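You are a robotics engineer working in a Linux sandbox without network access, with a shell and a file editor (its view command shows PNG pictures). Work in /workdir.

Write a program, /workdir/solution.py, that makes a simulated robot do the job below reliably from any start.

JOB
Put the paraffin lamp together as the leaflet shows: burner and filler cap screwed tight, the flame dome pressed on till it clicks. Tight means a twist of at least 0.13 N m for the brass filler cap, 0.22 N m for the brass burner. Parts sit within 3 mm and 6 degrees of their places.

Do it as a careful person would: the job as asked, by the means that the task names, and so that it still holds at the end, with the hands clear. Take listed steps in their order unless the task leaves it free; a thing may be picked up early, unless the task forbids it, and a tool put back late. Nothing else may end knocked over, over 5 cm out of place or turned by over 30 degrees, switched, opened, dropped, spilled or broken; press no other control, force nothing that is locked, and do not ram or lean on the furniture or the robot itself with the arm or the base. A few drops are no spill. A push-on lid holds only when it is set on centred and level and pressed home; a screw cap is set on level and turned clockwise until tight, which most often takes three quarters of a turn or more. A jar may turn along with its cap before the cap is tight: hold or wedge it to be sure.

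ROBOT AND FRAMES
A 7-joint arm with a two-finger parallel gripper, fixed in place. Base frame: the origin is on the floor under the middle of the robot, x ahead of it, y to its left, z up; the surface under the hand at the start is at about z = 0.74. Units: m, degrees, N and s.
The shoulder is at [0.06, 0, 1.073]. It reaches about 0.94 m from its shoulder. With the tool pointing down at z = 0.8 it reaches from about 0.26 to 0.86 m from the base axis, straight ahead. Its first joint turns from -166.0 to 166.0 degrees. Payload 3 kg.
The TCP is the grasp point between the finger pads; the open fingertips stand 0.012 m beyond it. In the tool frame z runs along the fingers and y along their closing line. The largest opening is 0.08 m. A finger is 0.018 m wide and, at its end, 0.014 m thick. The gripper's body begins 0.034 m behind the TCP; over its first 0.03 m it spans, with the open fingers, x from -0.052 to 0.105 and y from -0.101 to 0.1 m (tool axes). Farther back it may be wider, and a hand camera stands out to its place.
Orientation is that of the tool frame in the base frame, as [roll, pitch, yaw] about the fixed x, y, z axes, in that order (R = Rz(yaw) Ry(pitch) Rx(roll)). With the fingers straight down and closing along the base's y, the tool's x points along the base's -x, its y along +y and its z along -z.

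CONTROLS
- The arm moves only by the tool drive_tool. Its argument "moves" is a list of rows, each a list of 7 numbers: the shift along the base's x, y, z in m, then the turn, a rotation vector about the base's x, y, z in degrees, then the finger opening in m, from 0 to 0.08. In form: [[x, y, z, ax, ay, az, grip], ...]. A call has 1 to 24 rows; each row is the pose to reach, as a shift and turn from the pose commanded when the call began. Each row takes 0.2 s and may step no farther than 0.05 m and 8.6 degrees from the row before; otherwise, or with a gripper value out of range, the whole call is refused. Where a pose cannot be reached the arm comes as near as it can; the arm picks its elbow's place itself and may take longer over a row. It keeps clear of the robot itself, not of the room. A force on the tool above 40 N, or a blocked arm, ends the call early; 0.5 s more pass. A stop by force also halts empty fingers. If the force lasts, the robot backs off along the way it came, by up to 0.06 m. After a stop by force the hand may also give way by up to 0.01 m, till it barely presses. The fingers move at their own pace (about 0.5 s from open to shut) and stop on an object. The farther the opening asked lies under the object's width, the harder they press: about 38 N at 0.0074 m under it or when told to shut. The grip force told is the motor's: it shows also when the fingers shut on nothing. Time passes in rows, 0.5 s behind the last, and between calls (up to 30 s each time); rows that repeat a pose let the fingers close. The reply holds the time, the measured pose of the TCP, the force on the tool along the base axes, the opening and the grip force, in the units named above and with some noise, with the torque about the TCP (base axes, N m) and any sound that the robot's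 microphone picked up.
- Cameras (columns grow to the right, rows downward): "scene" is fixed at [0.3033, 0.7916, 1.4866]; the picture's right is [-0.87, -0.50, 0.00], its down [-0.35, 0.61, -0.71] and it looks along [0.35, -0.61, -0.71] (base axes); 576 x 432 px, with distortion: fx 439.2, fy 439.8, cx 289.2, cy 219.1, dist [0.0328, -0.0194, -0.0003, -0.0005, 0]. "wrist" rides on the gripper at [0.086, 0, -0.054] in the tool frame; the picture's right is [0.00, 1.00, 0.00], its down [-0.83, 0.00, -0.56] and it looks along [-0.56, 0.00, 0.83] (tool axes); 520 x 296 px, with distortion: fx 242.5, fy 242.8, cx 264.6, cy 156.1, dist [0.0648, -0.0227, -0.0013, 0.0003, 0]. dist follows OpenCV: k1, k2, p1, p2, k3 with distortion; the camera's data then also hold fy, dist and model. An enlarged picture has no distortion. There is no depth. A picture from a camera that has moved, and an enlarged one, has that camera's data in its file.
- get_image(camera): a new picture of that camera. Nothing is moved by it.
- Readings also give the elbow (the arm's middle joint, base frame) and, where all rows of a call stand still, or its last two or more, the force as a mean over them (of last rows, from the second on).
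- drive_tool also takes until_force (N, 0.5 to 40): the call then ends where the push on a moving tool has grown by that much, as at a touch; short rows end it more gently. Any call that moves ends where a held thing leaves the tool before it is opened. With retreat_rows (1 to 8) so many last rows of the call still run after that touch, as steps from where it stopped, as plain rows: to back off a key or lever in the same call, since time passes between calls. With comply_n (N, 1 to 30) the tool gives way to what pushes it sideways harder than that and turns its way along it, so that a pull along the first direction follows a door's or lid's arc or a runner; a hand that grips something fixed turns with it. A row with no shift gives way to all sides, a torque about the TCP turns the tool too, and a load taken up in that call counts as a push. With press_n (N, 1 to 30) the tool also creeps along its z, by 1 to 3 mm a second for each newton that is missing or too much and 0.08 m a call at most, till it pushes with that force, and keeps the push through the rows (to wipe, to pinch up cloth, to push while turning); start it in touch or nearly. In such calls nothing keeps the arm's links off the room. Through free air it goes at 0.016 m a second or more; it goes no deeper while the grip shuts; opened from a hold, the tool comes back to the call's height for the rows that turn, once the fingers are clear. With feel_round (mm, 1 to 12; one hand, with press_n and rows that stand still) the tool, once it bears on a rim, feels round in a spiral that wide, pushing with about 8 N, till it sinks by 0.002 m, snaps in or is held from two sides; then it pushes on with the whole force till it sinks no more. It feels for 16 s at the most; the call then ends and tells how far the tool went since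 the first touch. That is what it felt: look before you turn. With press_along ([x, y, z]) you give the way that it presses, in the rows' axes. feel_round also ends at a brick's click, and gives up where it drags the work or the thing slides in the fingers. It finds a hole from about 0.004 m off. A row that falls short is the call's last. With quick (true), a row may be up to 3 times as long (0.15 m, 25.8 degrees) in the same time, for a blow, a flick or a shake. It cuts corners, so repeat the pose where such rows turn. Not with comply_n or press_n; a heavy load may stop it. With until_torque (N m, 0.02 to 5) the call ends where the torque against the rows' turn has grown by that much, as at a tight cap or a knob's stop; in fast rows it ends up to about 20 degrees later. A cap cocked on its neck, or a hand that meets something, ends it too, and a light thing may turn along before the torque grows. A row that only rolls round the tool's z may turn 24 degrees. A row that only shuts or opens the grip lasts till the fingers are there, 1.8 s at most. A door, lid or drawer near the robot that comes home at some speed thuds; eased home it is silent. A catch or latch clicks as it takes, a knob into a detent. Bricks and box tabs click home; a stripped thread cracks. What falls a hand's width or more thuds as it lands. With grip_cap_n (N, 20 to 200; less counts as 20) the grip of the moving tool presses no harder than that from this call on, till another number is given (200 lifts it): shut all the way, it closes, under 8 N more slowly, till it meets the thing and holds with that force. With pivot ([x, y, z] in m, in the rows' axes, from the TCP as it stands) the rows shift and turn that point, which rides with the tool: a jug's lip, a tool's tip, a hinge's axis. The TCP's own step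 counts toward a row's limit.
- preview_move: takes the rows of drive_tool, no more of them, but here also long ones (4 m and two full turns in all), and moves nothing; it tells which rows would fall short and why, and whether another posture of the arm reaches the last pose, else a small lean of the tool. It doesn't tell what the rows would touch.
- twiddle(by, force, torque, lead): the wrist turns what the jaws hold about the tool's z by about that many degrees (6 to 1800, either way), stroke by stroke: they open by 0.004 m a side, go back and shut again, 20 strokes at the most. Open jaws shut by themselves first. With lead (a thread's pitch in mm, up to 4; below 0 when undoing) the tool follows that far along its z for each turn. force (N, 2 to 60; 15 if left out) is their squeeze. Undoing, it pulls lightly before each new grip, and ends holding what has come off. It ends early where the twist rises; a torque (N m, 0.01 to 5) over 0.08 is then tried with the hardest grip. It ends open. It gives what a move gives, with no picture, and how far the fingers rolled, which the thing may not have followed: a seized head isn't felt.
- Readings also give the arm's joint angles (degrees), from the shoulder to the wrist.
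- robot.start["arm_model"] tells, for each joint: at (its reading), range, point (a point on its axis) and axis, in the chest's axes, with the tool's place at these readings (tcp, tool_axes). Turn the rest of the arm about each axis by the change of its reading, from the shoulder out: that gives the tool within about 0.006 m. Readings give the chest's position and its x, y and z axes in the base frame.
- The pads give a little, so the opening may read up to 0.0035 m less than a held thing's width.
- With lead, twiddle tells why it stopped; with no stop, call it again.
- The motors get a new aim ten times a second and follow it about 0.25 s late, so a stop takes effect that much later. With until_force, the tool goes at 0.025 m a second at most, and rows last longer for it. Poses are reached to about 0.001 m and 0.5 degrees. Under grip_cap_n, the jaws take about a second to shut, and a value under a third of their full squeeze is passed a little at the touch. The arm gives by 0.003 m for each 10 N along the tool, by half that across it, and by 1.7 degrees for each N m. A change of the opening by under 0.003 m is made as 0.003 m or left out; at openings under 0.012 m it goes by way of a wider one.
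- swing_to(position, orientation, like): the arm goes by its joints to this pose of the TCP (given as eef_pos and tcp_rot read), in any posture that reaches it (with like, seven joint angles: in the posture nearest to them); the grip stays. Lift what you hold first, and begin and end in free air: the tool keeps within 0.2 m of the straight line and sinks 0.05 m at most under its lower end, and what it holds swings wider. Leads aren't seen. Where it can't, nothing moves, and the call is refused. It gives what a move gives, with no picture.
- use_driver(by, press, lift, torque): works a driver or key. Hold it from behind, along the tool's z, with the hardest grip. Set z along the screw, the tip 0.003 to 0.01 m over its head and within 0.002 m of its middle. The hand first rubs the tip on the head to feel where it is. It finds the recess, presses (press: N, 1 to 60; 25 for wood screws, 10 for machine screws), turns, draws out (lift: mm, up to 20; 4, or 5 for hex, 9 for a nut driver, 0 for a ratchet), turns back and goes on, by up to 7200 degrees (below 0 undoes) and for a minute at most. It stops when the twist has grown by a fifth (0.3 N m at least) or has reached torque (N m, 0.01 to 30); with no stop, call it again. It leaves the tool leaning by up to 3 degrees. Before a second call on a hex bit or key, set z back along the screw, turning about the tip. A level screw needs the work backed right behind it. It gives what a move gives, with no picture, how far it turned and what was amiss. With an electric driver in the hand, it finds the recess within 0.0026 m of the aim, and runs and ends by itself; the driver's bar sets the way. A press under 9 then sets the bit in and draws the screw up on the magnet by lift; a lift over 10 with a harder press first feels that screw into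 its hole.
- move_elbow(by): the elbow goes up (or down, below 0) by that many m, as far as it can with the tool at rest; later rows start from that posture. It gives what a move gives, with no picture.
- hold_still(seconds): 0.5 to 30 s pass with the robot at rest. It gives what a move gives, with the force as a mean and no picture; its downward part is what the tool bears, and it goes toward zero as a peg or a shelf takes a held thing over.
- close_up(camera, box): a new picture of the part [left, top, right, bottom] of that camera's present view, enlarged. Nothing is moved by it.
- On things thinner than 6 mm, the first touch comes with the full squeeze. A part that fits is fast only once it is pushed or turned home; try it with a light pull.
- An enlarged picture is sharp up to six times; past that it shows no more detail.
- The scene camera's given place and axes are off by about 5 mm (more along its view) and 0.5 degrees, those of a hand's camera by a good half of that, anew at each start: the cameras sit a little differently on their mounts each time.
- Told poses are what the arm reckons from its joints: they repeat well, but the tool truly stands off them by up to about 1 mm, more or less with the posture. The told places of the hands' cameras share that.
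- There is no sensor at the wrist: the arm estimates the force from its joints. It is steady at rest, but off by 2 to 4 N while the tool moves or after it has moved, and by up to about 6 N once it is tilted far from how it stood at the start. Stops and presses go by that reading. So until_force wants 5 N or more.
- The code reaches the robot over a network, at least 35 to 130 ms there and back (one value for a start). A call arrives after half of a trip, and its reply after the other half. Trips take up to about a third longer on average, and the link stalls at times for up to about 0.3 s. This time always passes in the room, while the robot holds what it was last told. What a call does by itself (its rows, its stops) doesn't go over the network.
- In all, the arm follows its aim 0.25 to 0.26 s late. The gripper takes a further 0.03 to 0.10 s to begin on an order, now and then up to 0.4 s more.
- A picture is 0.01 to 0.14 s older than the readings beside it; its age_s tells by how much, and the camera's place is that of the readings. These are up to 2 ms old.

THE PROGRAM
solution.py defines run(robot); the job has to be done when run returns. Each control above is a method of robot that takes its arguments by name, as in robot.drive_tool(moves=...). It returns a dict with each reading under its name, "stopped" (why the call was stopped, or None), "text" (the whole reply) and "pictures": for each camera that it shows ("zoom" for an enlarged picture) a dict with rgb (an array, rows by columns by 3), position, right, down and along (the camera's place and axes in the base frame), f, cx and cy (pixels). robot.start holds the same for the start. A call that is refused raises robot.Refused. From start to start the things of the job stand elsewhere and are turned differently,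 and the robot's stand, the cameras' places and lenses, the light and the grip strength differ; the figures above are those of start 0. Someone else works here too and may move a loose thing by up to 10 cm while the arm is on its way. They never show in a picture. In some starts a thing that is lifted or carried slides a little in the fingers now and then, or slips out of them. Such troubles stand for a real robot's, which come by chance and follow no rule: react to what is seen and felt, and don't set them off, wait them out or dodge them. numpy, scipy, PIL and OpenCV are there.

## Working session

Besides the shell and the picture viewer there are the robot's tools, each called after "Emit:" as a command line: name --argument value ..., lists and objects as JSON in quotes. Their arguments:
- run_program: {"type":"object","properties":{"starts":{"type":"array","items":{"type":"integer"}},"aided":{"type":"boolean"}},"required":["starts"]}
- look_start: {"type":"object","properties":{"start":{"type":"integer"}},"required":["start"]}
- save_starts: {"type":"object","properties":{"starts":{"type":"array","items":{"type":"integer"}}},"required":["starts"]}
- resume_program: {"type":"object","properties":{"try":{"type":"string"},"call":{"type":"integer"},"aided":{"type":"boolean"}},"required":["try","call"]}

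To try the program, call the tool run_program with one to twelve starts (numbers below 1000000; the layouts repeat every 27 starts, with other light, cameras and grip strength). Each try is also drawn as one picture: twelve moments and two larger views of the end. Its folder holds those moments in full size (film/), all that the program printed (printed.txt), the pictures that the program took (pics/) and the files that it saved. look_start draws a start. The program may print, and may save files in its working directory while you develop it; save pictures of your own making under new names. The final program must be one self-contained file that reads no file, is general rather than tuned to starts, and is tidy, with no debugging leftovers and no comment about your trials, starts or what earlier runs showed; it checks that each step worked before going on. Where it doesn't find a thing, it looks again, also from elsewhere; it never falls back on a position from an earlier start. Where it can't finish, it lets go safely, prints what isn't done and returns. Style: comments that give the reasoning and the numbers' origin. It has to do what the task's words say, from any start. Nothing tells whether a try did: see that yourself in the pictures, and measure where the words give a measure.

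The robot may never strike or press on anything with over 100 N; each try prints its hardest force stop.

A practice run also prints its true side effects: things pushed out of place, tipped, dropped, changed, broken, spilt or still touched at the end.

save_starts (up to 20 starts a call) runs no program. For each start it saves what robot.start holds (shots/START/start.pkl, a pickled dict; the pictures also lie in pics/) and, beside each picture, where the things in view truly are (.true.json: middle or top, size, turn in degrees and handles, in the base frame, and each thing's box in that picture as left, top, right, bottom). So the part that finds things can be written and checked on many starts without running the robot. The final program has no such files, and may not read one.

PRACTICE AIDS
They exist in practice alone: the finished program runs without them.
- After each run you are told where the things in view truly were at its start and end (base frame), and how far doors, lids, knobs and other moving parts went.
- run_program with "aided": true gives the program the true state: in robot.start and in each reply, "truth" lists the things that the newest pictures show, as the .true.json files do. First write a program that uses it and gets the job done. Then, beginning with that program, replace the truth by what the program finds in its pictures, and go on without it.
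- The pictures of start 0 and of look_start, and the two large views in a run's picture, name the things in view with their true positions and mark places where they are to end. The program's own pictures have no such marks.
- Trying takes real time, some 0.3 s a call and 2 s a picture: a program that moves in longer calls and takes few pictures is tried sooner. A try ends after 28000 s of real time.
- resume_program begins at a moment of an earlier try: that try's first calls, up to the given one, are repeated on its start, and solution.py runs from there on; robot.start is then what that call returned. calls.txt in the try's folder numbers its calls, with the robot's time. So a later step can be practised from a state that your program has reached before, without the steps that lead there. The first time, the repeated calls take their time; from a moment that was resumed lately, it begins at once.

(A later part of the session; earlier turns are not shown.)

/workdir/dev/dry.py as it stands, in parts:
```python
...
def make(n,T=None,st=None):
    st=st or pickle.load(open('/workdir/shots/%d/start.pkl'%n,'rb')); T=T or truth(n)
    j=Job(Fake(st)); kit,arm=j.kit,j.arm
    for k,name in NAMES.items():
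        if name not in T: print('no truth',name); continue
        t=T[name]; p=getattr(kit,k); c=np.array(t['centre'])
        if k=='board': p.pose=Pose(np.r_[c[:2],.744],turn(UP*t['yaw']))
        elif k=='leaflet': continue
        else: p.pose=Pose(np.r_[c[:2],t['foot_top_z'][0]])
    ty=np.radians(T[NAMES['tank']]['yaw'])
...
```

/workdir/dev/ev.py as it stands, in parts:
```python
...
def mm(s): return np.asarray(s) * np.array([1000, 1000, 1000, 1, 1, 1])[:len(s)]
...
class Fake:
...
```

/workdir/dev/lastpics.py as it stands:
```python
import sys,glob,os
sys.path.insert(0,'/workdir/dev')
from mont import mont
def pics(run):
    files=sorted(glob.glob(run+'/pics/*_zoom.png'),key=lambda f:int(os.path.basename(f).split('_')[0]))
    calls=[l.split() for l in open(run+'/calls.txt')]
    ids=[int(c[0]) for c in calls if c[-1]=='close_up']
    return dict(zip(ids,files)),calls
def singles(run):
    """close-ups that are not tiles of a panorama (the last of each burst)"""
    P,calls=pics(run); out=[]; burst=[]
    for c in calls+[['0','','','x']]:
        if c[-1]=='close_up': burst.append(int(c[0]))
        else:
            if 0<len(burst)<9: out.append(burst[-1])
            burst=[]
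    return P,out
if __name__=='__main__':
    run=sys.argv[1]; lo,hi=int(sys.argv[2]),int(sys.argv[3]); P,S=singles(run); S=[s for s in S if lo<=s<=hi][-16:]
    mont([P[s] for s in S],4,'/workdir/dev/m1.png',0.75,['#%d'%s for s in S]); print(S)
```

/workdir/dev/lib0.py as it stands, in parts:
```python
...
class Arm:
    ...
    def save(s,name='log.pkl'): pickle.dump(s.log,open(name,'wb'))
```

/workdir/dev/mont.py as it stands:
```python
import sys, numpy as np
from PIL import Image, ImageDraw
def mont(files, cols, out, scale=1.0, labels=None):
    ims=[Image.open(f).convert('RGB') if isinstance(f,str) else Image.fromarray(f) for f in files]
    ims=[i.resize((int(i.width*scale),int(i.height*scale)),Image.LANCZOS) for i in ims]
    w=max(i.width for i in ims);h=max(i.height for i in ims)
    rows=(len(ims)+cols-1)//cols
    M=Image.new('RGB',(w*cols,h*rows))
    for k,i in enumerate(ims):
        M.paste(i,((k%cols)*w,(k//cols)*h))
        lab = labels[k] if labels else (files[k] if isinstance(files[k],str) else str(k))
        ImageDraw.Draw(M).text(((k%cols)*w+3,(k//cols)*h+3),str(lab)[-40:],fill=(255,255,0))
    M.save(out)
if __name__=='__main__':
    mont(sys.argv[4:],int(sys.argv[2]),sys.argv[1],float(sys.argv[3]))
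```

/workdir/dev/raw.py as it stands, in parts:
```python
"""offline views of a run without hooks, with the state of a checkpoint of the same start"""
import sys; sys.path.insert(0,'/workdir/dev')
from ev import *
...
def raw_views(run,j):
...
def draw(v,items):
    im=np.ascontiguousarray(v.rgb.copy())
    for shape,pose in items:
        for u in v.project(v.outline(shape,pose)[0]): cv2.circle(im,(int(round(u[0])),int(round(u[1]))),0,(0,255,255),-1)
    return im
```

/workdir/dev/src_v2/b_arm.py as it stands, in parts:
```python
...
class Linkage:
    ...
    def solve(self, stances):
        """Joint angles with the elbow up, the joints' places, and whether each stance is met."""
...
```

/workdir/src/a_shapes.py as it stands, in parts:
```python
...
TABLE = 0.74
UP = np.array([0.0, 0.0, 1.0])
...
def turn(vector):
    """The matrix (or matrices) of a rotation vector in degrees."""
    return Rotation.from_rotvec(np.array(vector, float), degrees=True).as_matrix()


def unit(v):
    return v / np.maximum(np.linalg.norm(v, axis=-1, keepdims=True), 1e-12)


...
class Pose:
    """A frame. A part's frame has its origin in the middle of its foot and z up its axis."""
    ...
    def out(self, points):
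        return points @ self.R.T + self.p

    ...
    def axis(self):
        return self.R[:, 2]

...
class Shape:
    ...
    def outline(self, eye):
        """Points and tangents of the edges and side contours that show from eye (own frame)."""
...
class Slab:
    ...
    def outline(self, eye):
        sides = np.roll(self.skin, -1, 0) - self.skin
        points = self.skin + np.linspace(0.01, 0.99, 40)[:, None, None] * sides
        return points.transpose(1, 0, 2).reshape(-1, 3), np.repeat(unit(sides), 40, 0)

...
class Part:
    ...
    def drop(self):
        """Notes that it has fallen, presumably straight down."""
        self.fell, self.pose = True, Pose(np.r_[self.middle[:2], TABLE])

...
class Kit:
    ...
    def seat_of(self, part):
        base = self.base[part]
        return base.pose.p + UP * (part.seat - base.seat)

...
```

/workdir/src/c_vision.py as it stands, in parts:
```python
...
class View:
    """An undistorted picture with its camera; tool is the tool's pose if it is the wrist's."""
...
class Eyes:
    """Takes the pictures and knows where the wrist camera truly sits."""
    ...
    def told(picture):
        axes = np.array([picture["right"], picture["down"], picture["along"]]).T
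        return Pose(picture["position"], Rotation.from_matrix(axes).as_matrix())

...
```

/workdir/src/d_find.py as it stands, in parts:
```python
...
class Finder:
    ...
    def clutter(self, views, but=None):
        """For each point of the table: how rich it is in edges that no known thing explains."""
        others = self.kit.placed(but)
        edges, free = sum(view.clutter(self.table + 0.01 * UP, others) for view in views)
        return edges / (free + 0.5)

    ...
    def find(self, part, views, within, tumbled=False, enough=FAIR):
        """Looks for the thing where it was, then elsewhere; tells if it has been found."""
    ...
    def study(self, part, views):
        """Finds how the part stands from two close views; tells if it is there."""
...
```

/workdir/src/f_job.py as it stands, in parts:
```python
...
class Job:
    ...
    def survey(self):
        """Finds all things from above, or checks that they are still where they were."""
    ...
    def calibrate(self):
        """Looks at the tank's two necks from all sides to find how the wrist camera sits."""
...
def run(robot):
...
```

```bash
cd /workdir; cp -r src dev/src_v3; cat > dev/replay.py <<'E'
"""state after survey and calibration, from the pictures of a run without hooks"""
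import sys; sys.path.insert(0,'/workdir/dev')
from raw import *
from lastpics import singles
def base_job(run,quiet=True):
    n=int(run.split('start')[-1]); st=pickle.load(open('/workdir/shots/%d/start.pkl'%n,'rb'))
    j=Job(Fake(st)); j.by={p.name:p for p in j.kit.all}
    get,panos=raw_views(run,j); F,calls=pics(run)
    ck='/workdir/dev/base_%d.pkl'%n
    if not os.path.exists(ck):
        it=iter(panos); j.rise=lambda *a: None; j.viewpoint=lambda *a,**k: None
        j.eyes.panorama=lambda: get(next(it))
        scene=[i for i in F if Image.open(F[i]).width==576]
        def take(cam):
            p=json.load(open(F[scene[0]][:-3]+'json')); p['rgb']=np.array(Image.open(F[scene[0]]).convert('RGB'))
            return View(p,Eyes.told(p),j.eyes.grey['scene'])
        j.eyes.take=take
        views=j.survey()
        S=[s for s in singles(run)[1] if s>panos[len(views)-1][-1] and s not in scene][:7]
        z=iter([k for s in S for k in (s-2,s-1,s)]); j.eyes.zoom=lambda *a: get(next(z))
        j.calibrate()
        for v in views: v.camera=v.tool*j.eyes.mount
        for part in j.kit.order+[j.kit.block,j.kit.board]: j.finder.find(part,views,0.2)
        pickle.dump(((j.eyes.mount.p,j.eyes.mount.R),[p.pose and (p.pose.p,p.pose.R) for p in j.kit.all],j.finder.clutter(views[:3])),open(ck,'wb'))
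    m,ps,u=pickle.load(open(ck,'rb')); j.eyes.mount=Pose(*m); j.finder.usual=u
    for p,q in zip(j.kit.all,ps): p.pose=q and Pose(*q)
    j.rise=lambda *a: None; j.viewpoint=lambda *a,**k: None
    return j,get,panos
def on(j,*names):
    for n in names:
        p=getattr(j.kit,n); p.pose=Pose(j.kit.seat_of(p)); p.on_lamp=True
E
cat > dev/g1.py <<'E'
import sys; sys.path.insert(0,'/workdir/dev')
from replay import *
j,get,panos=base_job('runs/048_start120'); print([p[0] for p in panos])
kit=j.kit; on(j,'red')
for p in kit.all: print(p.name, p.pose and mm(p.pose.p))
ims=[]
for k in (9,10,11):
    v=get(panos[k]); ims.append(v.rgb)
print([panos[k][0] for k in (9,10,11)])
Image.fromarray(np.vstack(ims)).save('dev/m1.png')
E
python dev/g1.py 2>&1 | tail -60
```

```text
find tank 0.84 (array([548.5, 250.3, 742.3]), 0) 
filler [579.7 207.4 820. ] [246.   26.5]
find leaflet 0.76 (array([987.4, 368.5, 863.3]), 58) 
find shade 0.90 (array([ 570.7, -133.5,  741. ]), 0) 
find shade ring 0.79 (array([766.5,  19.5, 740.6]), 0) 
find glass chimney 0.70 (array([639.4, 517.3, 740.6]), 0) 
find wick block 0.87 (array([579.8, 401.2, 740.5]), 0) 
find chimney holder 0.81 (array([467.4, 489. , 739.7]), 0) 
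find cork washer 0.83 (array([516.2,  81.4, 754.2]), 0) 
find washer board 0.90 (array([525.2,  57.6, 746.7]), 0) 
find burner 0.86 (array([722.3, 441. , 739.9]), 0) 
find flame dome 0.82 (array([762.3, 313.2, 739.6]), 0) 
find wick tube 0.71 (array([807.2, 155.5, 740.3]), 0) 
find filler cap 0.83 (array([ 816.5, -252.9,  740.2]), 0) 
find red washer 0.46 (array([730.4,  63.5, 740.2]), 0) 
calibrated 0.92 [-1.5  1.9  1.9] [ 0.1 -2.6  5. ] [548.3 251.3 739.9] [548.4 251.2 820. ] [579.3 208.2 820. ] 
find red washer 0.01 (array([520.8,  79.6, 739.9]), 0) 
find filler cap 0.84 (array([ 812.4, -253. ,  740.7]), 0) 
find wick tube 0.72 (array([805. , 154.2, 739.8]), 0) 
find cork washer 0.81 (array([518. ,  79.4, 753.9]), 0) 
find burner 0.86 (array([722.1, 438.2, 739.5]), 0) 
find shade ring 0.81 (array([768.5,  17.1, 738.9]), 0) 
find chimney holder 0.81 (array([468.9, 488.9, 738.5]), 0) 
find flame dome 0.82 (array([765.7, 308.7, 739.6]), 0) 
find glass chimney 0.70 (array([640.6, 515.3, 739.4]), 0) 
find shade 0.90 (array([ 568.8, -132.9,  739.4]), 0) 
find wick block 0.87 (array([579.9, 400. , 739.9]), 0) 
find washer board 0.89 (array([527.8,  57.5, 745.2]), 0) 
[3, 14, 26, 143, 154, 165, 178, 189, 200, 211, 305, 316, 327, 349, 360, 370, 391, 402, 413, 435, 446, 458, 479, 490, 501, 523, 533, 544, 608, 619, 630, 652, 663, 674, 697, 708, 719, 743, 754, 765]
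tank [548.3 251.3 739.9]
burner neck [548.4 251.2 820. ]
filler neck [579.3 208.2 820. ]
leaflet [987.4 368.5 871. ]
shade [ 568.8 -132.9  740. ]
shade ring [768.5  17.1 740. ]
glass chimney [640.6 515.3 740. ]
wick block [579.9 400.  740. ]
chimney holder [468.9 488.9 740. ]
cork washer [518.   79.4 753.9]
washer board [527.8  57.5 745.2]
burner [722.1 438.2 740. ]
flame dome [765.7 308.7 740. ]
wick tube [805.  154.2 740. ]
filler cap [ 812.4 -253.   740.7]
red washer [579.3 208.2 820. ]
[211, 305, 316]
```

View /workdir/dev/m1.png

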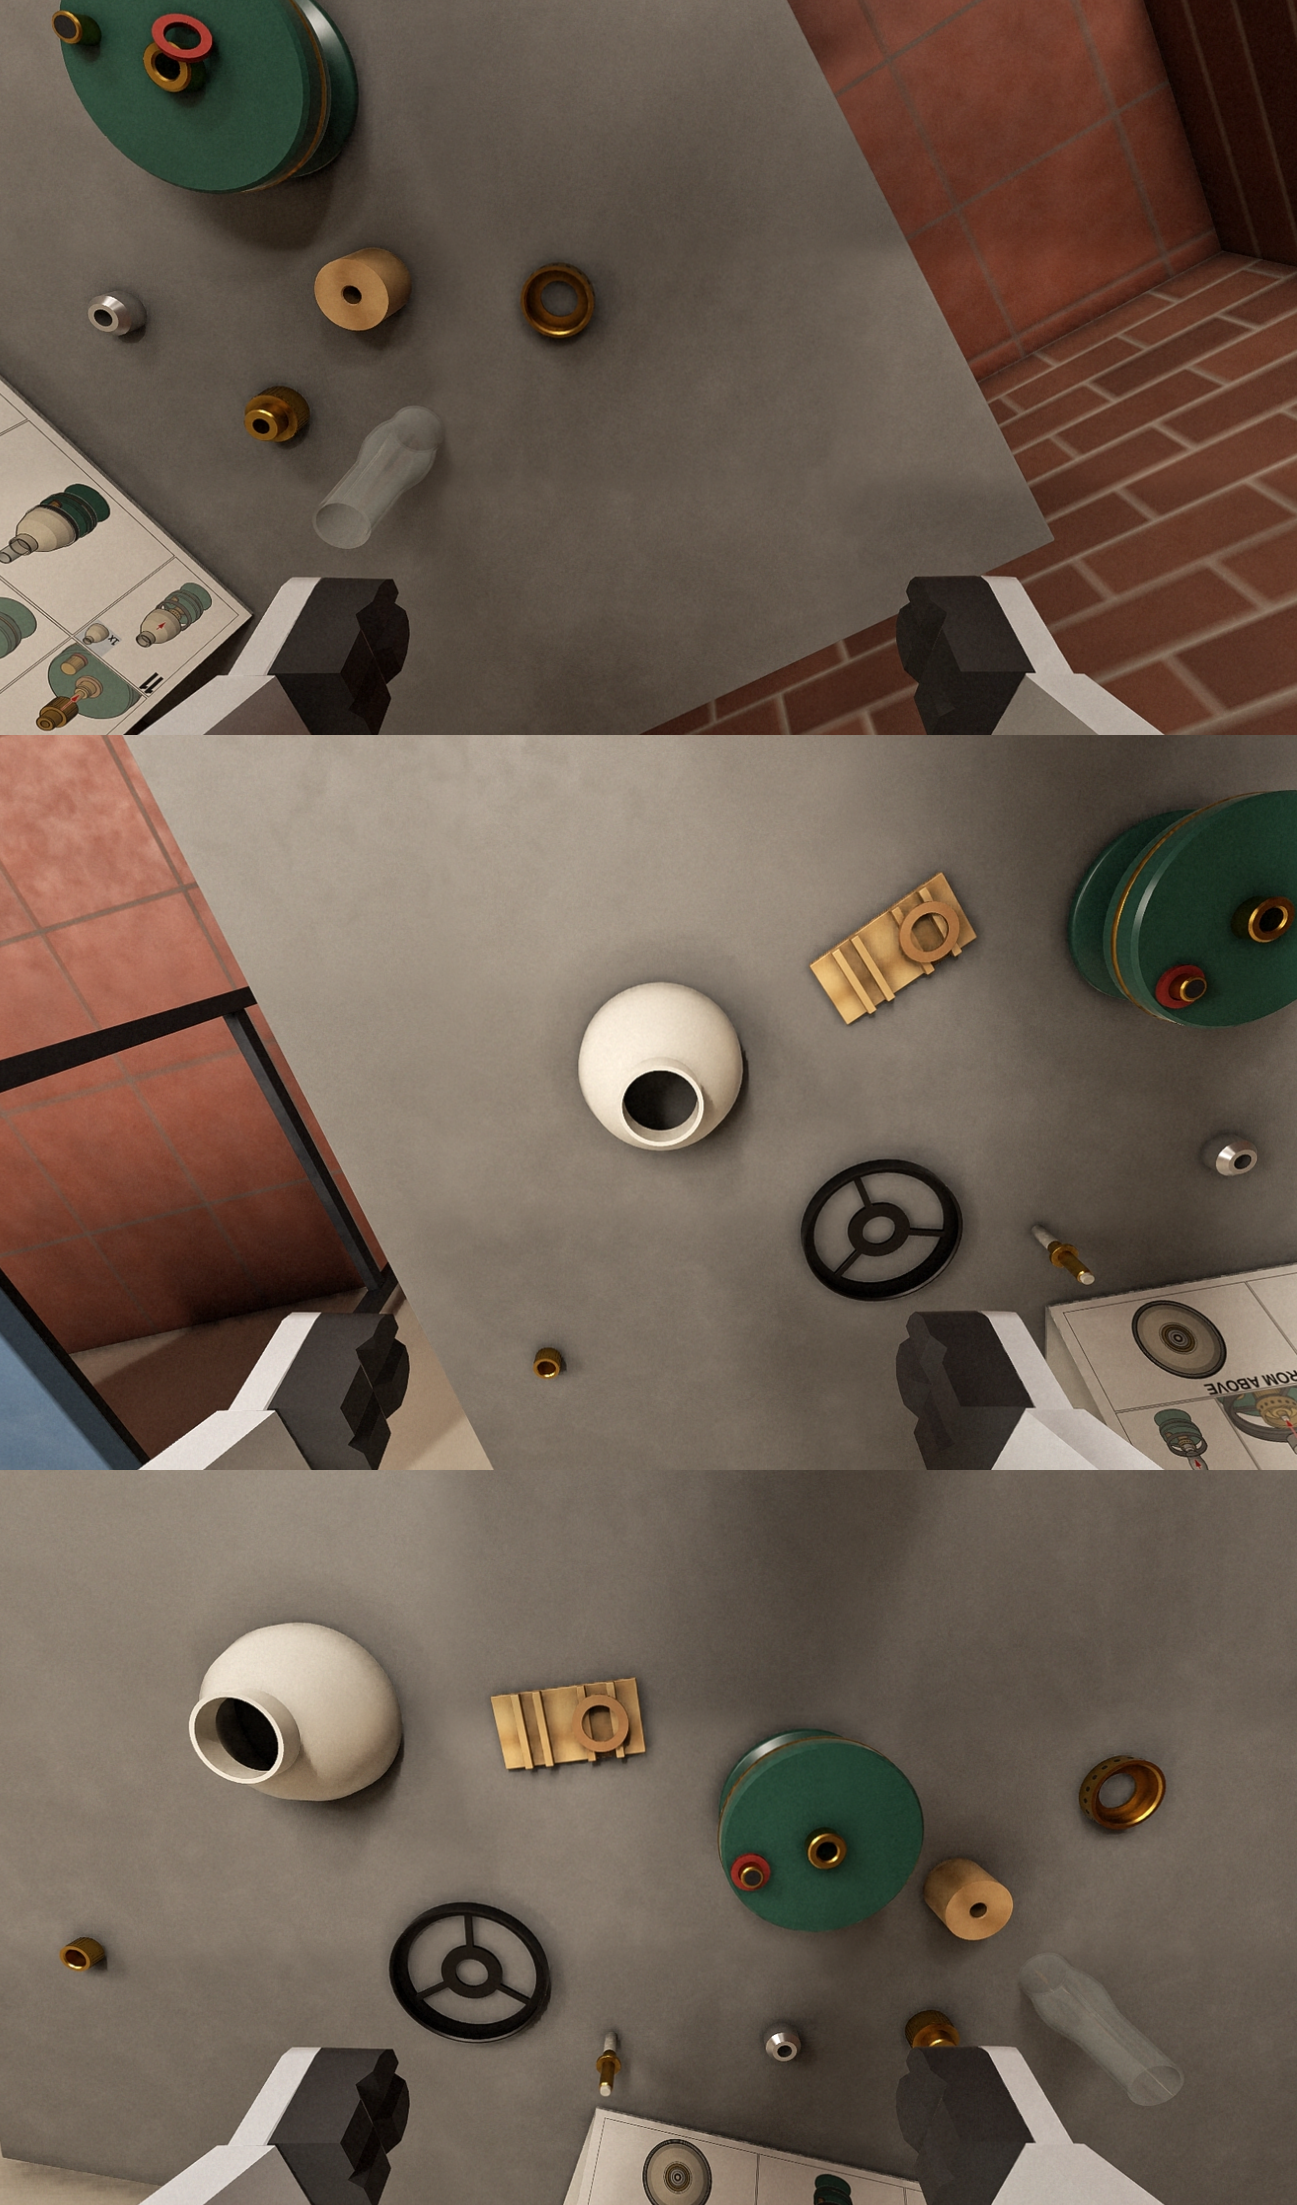

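```bash
cd /workdir; cat > dev/g2.py <<'E'
import sys; sys.path.insert(0,'/workdir/dev')
from replay import *
j,get,panos=base_job('runs/048_start120'); kit=j.kit; on(j,'red'); f=j.finder
cap=kit.cap; cap.drop()
judge=f.judge
def jj(part,pose,views,shift,turns=(0,0,0)):
    r=judge(part,pose,views,shift,turns)
    if part is cap and r[0]>0.3: print('   judge n=%d'%len(views),'%.2f'%r[0],mm(r[1].p),round(r[1].tilt))
    return r
f.judge=jj
views=[get(panos[k]) for k in (10,11,12)]
f.find(cap,views,0.2,True)
f.judge=judge
f.study(cap,[get(340),get(343)])
for a,b in ((470,473),(513,516),(686,690)):
    for p in (Pose(kit.seat_of(cap)+UP*cap.proud),Pose(kit.neck.pose.p+UP*.016,turn([180,0,0]))):
        cap.pose=p; f.study(cap,[get(a),get(b)])
E
python dev/g2.py 2>&1 | tail -60; python dev/lastpics.py runs/048_start120 460 562
```

```text
   judge n=1 0.64 [575.7 204.7 829.6] 0
find filler cap 0.64 (array([575.7, 204.7, 829.6]), 0) 
study filler cap 0.07 [550.9 251.8 816.6] moved [-24.8  47.1 -13.1] tilt 7.7 
study filler cap 0.46 [548.5 250.7 818.4] moved [-30.8  42.5 -10.1] tilt 1.4 
study filler cap 0.53 [548.2 251.1 836.2] moved [-0.2 -0.1  0.2] tilt 172.3 
study filler cap 0.54 [548.6 251.1 818. ] moved [-30.8  42.9 -10.5] tilt 1.0 
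study filler cap 0.50 [548.4 251.  836. ] moved [-0.  -0.2  0. ] tilt 171.7 
study filler cap 0.00 [586.  206.5 819.4] moved [ 6.7 -1.7 -9.1] tilt 113.0 
study filler cap 0.50 [548.8 251.2 835.6] moved [ 0.4  0.  -0.4] tilt 171.2 
[470, 473, 513, 516, 557, 560]
```

View /workdir/dev/m1.png

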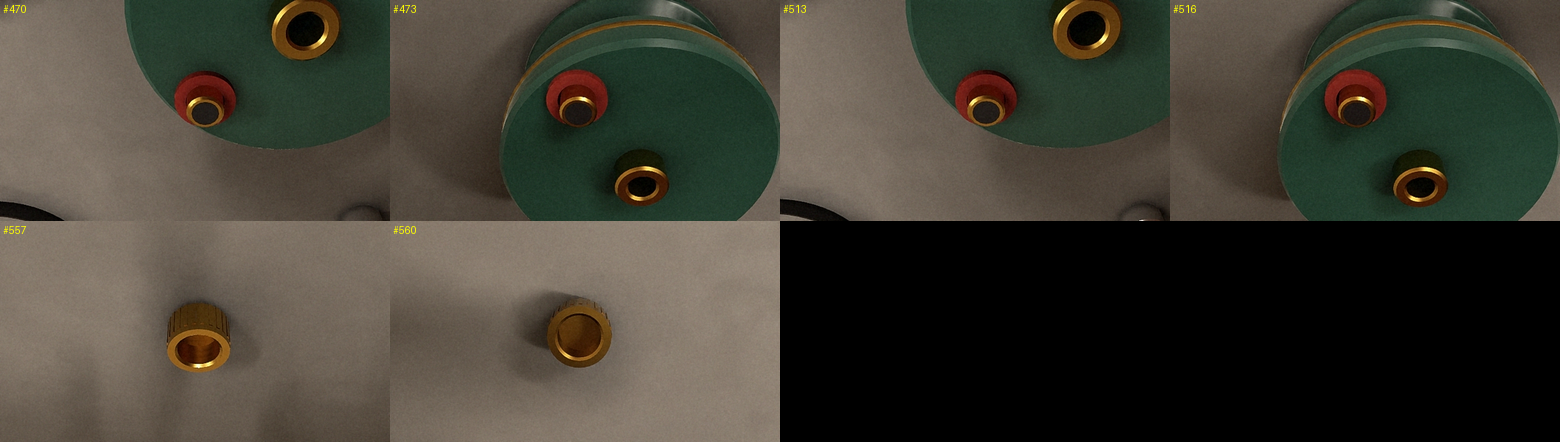

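```bash
cd /workdir; cat > dev/g3.py <<'E'
import sys; sys.path.insert(0,'/workdir/dev')
from replay import *
j,get,panos=base_job('runs/048_start120'); kit=j.kit; on(j,'red'); f=j.finder
cap=kit.cap; cap.fell=True
V=[get(583),get(586)]
# where the two sight lines meet
def meet(V):
    A=np.zeros((3,3)); b=np.zeros(3)
    for v in V:
        d=v.camera.R@unit(np.r_[(v.size/2-v.centre)/v.f,1]); P=np.eye(3)-np.outer(d,d); A+=P; b+=P@v.camera.p
    return np.linalg.solve(A,b)
m=meet(V); print(mm(m))
settle=f.settle
def ss(part,pose,views):
    r=settle(part,pose,views); ax=r[1].axis
    print('   settle from tilt %.0f az %.0f -> %.2f'%(pose.tilt,np.degrees(np.arctan2(pose.axis[1],pose.axis[0])),r[0]),mm(r[1].out(part.shape.middle)),'tilt %.0f az %.0f'%(r[1].tilt,np.degrees(np.arctan2(ax[1],ax[0]))),sum(len(v.outline(part.shape,r[1])[0]) for v in views)); return r
f.settle=ss
ims=[]
for az in (0,90,180,270):
    R=turn(UP*az)@turn([0,88,0]); cap.pose=Pose(np.r_[m[:2],TABLE+.0125]-R@cap.shape.middle,R)
    f.study(cap,V); ims.append(np.hstack([draw(v,[(cap.shape,cap.pose)]) for v in V+[get(589)]]))
Image.fromarray(np.vstack(ims)).save('dev/m2.png')
E
python dev/g3.py 2>&1 | tail -60; python dev/lastpics.py runs/048_start120 72 140; grep -n "stop\|force" runs/048_start112/calls.txt | head; head -5 runs/048_start112/calls.txt
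```

```text
[347.  308.4 751.7]
   settle from tilt 88 az 0 -> 0.40 [352.3 317.5 734.7] tilt 110 az 3 290
   settle from tilt 11 az 101 -> 0.52 [344.6 311.8 750.4] tilt 12 az 106 168
   settle from tilt 18 az 122 -> 0.53 [344.4 311.8 750.7] tilt 19 az 124 169
   settle from tilt 33 az 177 -> 0.45 [341.  310.7 748. ] tilt 23 az -180 163
   settle from tilt 19 az -108 -> 0.44 [341.7 311.3 746.2] tilt 15 az -130 165
   settle from tilt 31 az -88 -> 0.47 [341.4 308.7 751.9] tilt 19 az -104 163
   settle from tilt 25 az 173 -> 0.42 [341.8 310.2 748.3] tilt 16 az -124 165
   settle from tilt 161 az -56 -> 0.45 [341.7 310.5 753.2] tilt 168 az -42 290
study filler cap 0.45 [340.5 311.6 761.1] moved [1.4 3.2 8.8] tilt 168.0 
   settle from tilt 88 az 90 -> 0.01 [342.8 304.3 742.3] tilt 87 az 90 270
   settle from tilt 11 az 101 -> 0.52 [344.6 311.8 750.4] tilt 12 az 106 168
   settle from tilt 18 az 122 -> 0.53 [344.4 311.8 750.7] tilt 19 az 124 169
   settle from tilt 33 az 177 -> 0.45 [341.  310.7 748. ] tilt 23 az -180 163
   settle from tilt 19 az -108 -> 0.44 [341.7 311.3 746.2] tilt 15 az -130 165
   settle from tilt 31 az -88 -> 0.47 [341.4 308.7 751.9] tilt 19 az -104 163
   settle from tilt 25 az 173 -> 0.42 [341.8 310.2 748.3] tilt 16 az -124 165
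   settle from tilt 161 az -56 -> 0.45 [341.7 310.5 753.2] tilt 168 az -42 290
study filler cap 0.45 [340.5 311.6 761.1] moved [-6.6 11.2  8.8] tilt 168.0 
   settle from tilt 88 az 180 -> 0.36 [348.7 317.2 736. ] tilt 93 az 168 224
   settle from tilt 11 az 101 -> 0.52 [344.6 311.8 750.4] tilt 12 az 106 168
   settle from tilt 18 az 122 -> 0.53 [344.4 311.8 750.7] tilt 19 az 124 169
   settle from tilt 33 az 177 -> 0.45 [341.  310.7 748. ] tilt 23 az -180 163
   settle from tilt 19 az -108 -> 0.44 [341.7 311.3 746.2] tilt 15 az -130 165
   settle from tilt 31 az -88 -> 0.47 [341.4 308.7 751.9] tilt 19 az -104 163
   settle from tilt 25 az 173 -> 0.42 [341.8 310.2 748.3] tilt 16 az -124 165
   settle from tilt 161 az -56 -> 0.45 [341.7 310.5 753.2] tilt 168 az -42 290
study filler cap 0.45 [340.5 311.6 761.1] moved [-14.6   3.2   8.8] tilt 168.0 
   settle from tilt 88 az -90 -> 0.35 [343.3 315.3 742.2] tilt 72 az -94 169
   settle from tilt 11 az 101 -> 0.52 [344.6 311.8 750.4] tilt 12 az 106 168
   settle from tilt 18 az 122 -> 0.53 [344.4 311.8 750.7] tilt 19 az 124 169
   settle from tilt 33 az 177 -> 0.45 [341.  310.7 748. ] tilt 23 az -180 163
   settle from tilt 19 az -108 -> 0.44 [341.7 311.3 746.2] tilt 15 az -130 165
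   settle from tilt 31 az -88 -> 0.47 [341.4 308.7 751.9] tilt 19 az -104 163
   settle from tilt 25 az 173 -> 0.42 [341.8 310.2 748.3] tilt 16 az -124 165
   settle from tilt 161 az -56 -> 0.45 [341.7 310.5 753.2] tilt 168 az -42 290
study filler cap 0.45 [340.5 311.6 761.1] moved [-6.6 -4.8  8.8] tilt 168.0 
[72, 75, 78, 82, 88, 91, 100, 103, 106, 112, 115, 118, 123, 126, 133, 136]
1 2.1 s drive_tool
2 2.2 s close_up
3 2.4 s close_up
4 2.6 s close_up
5 2.7 s close_up
```

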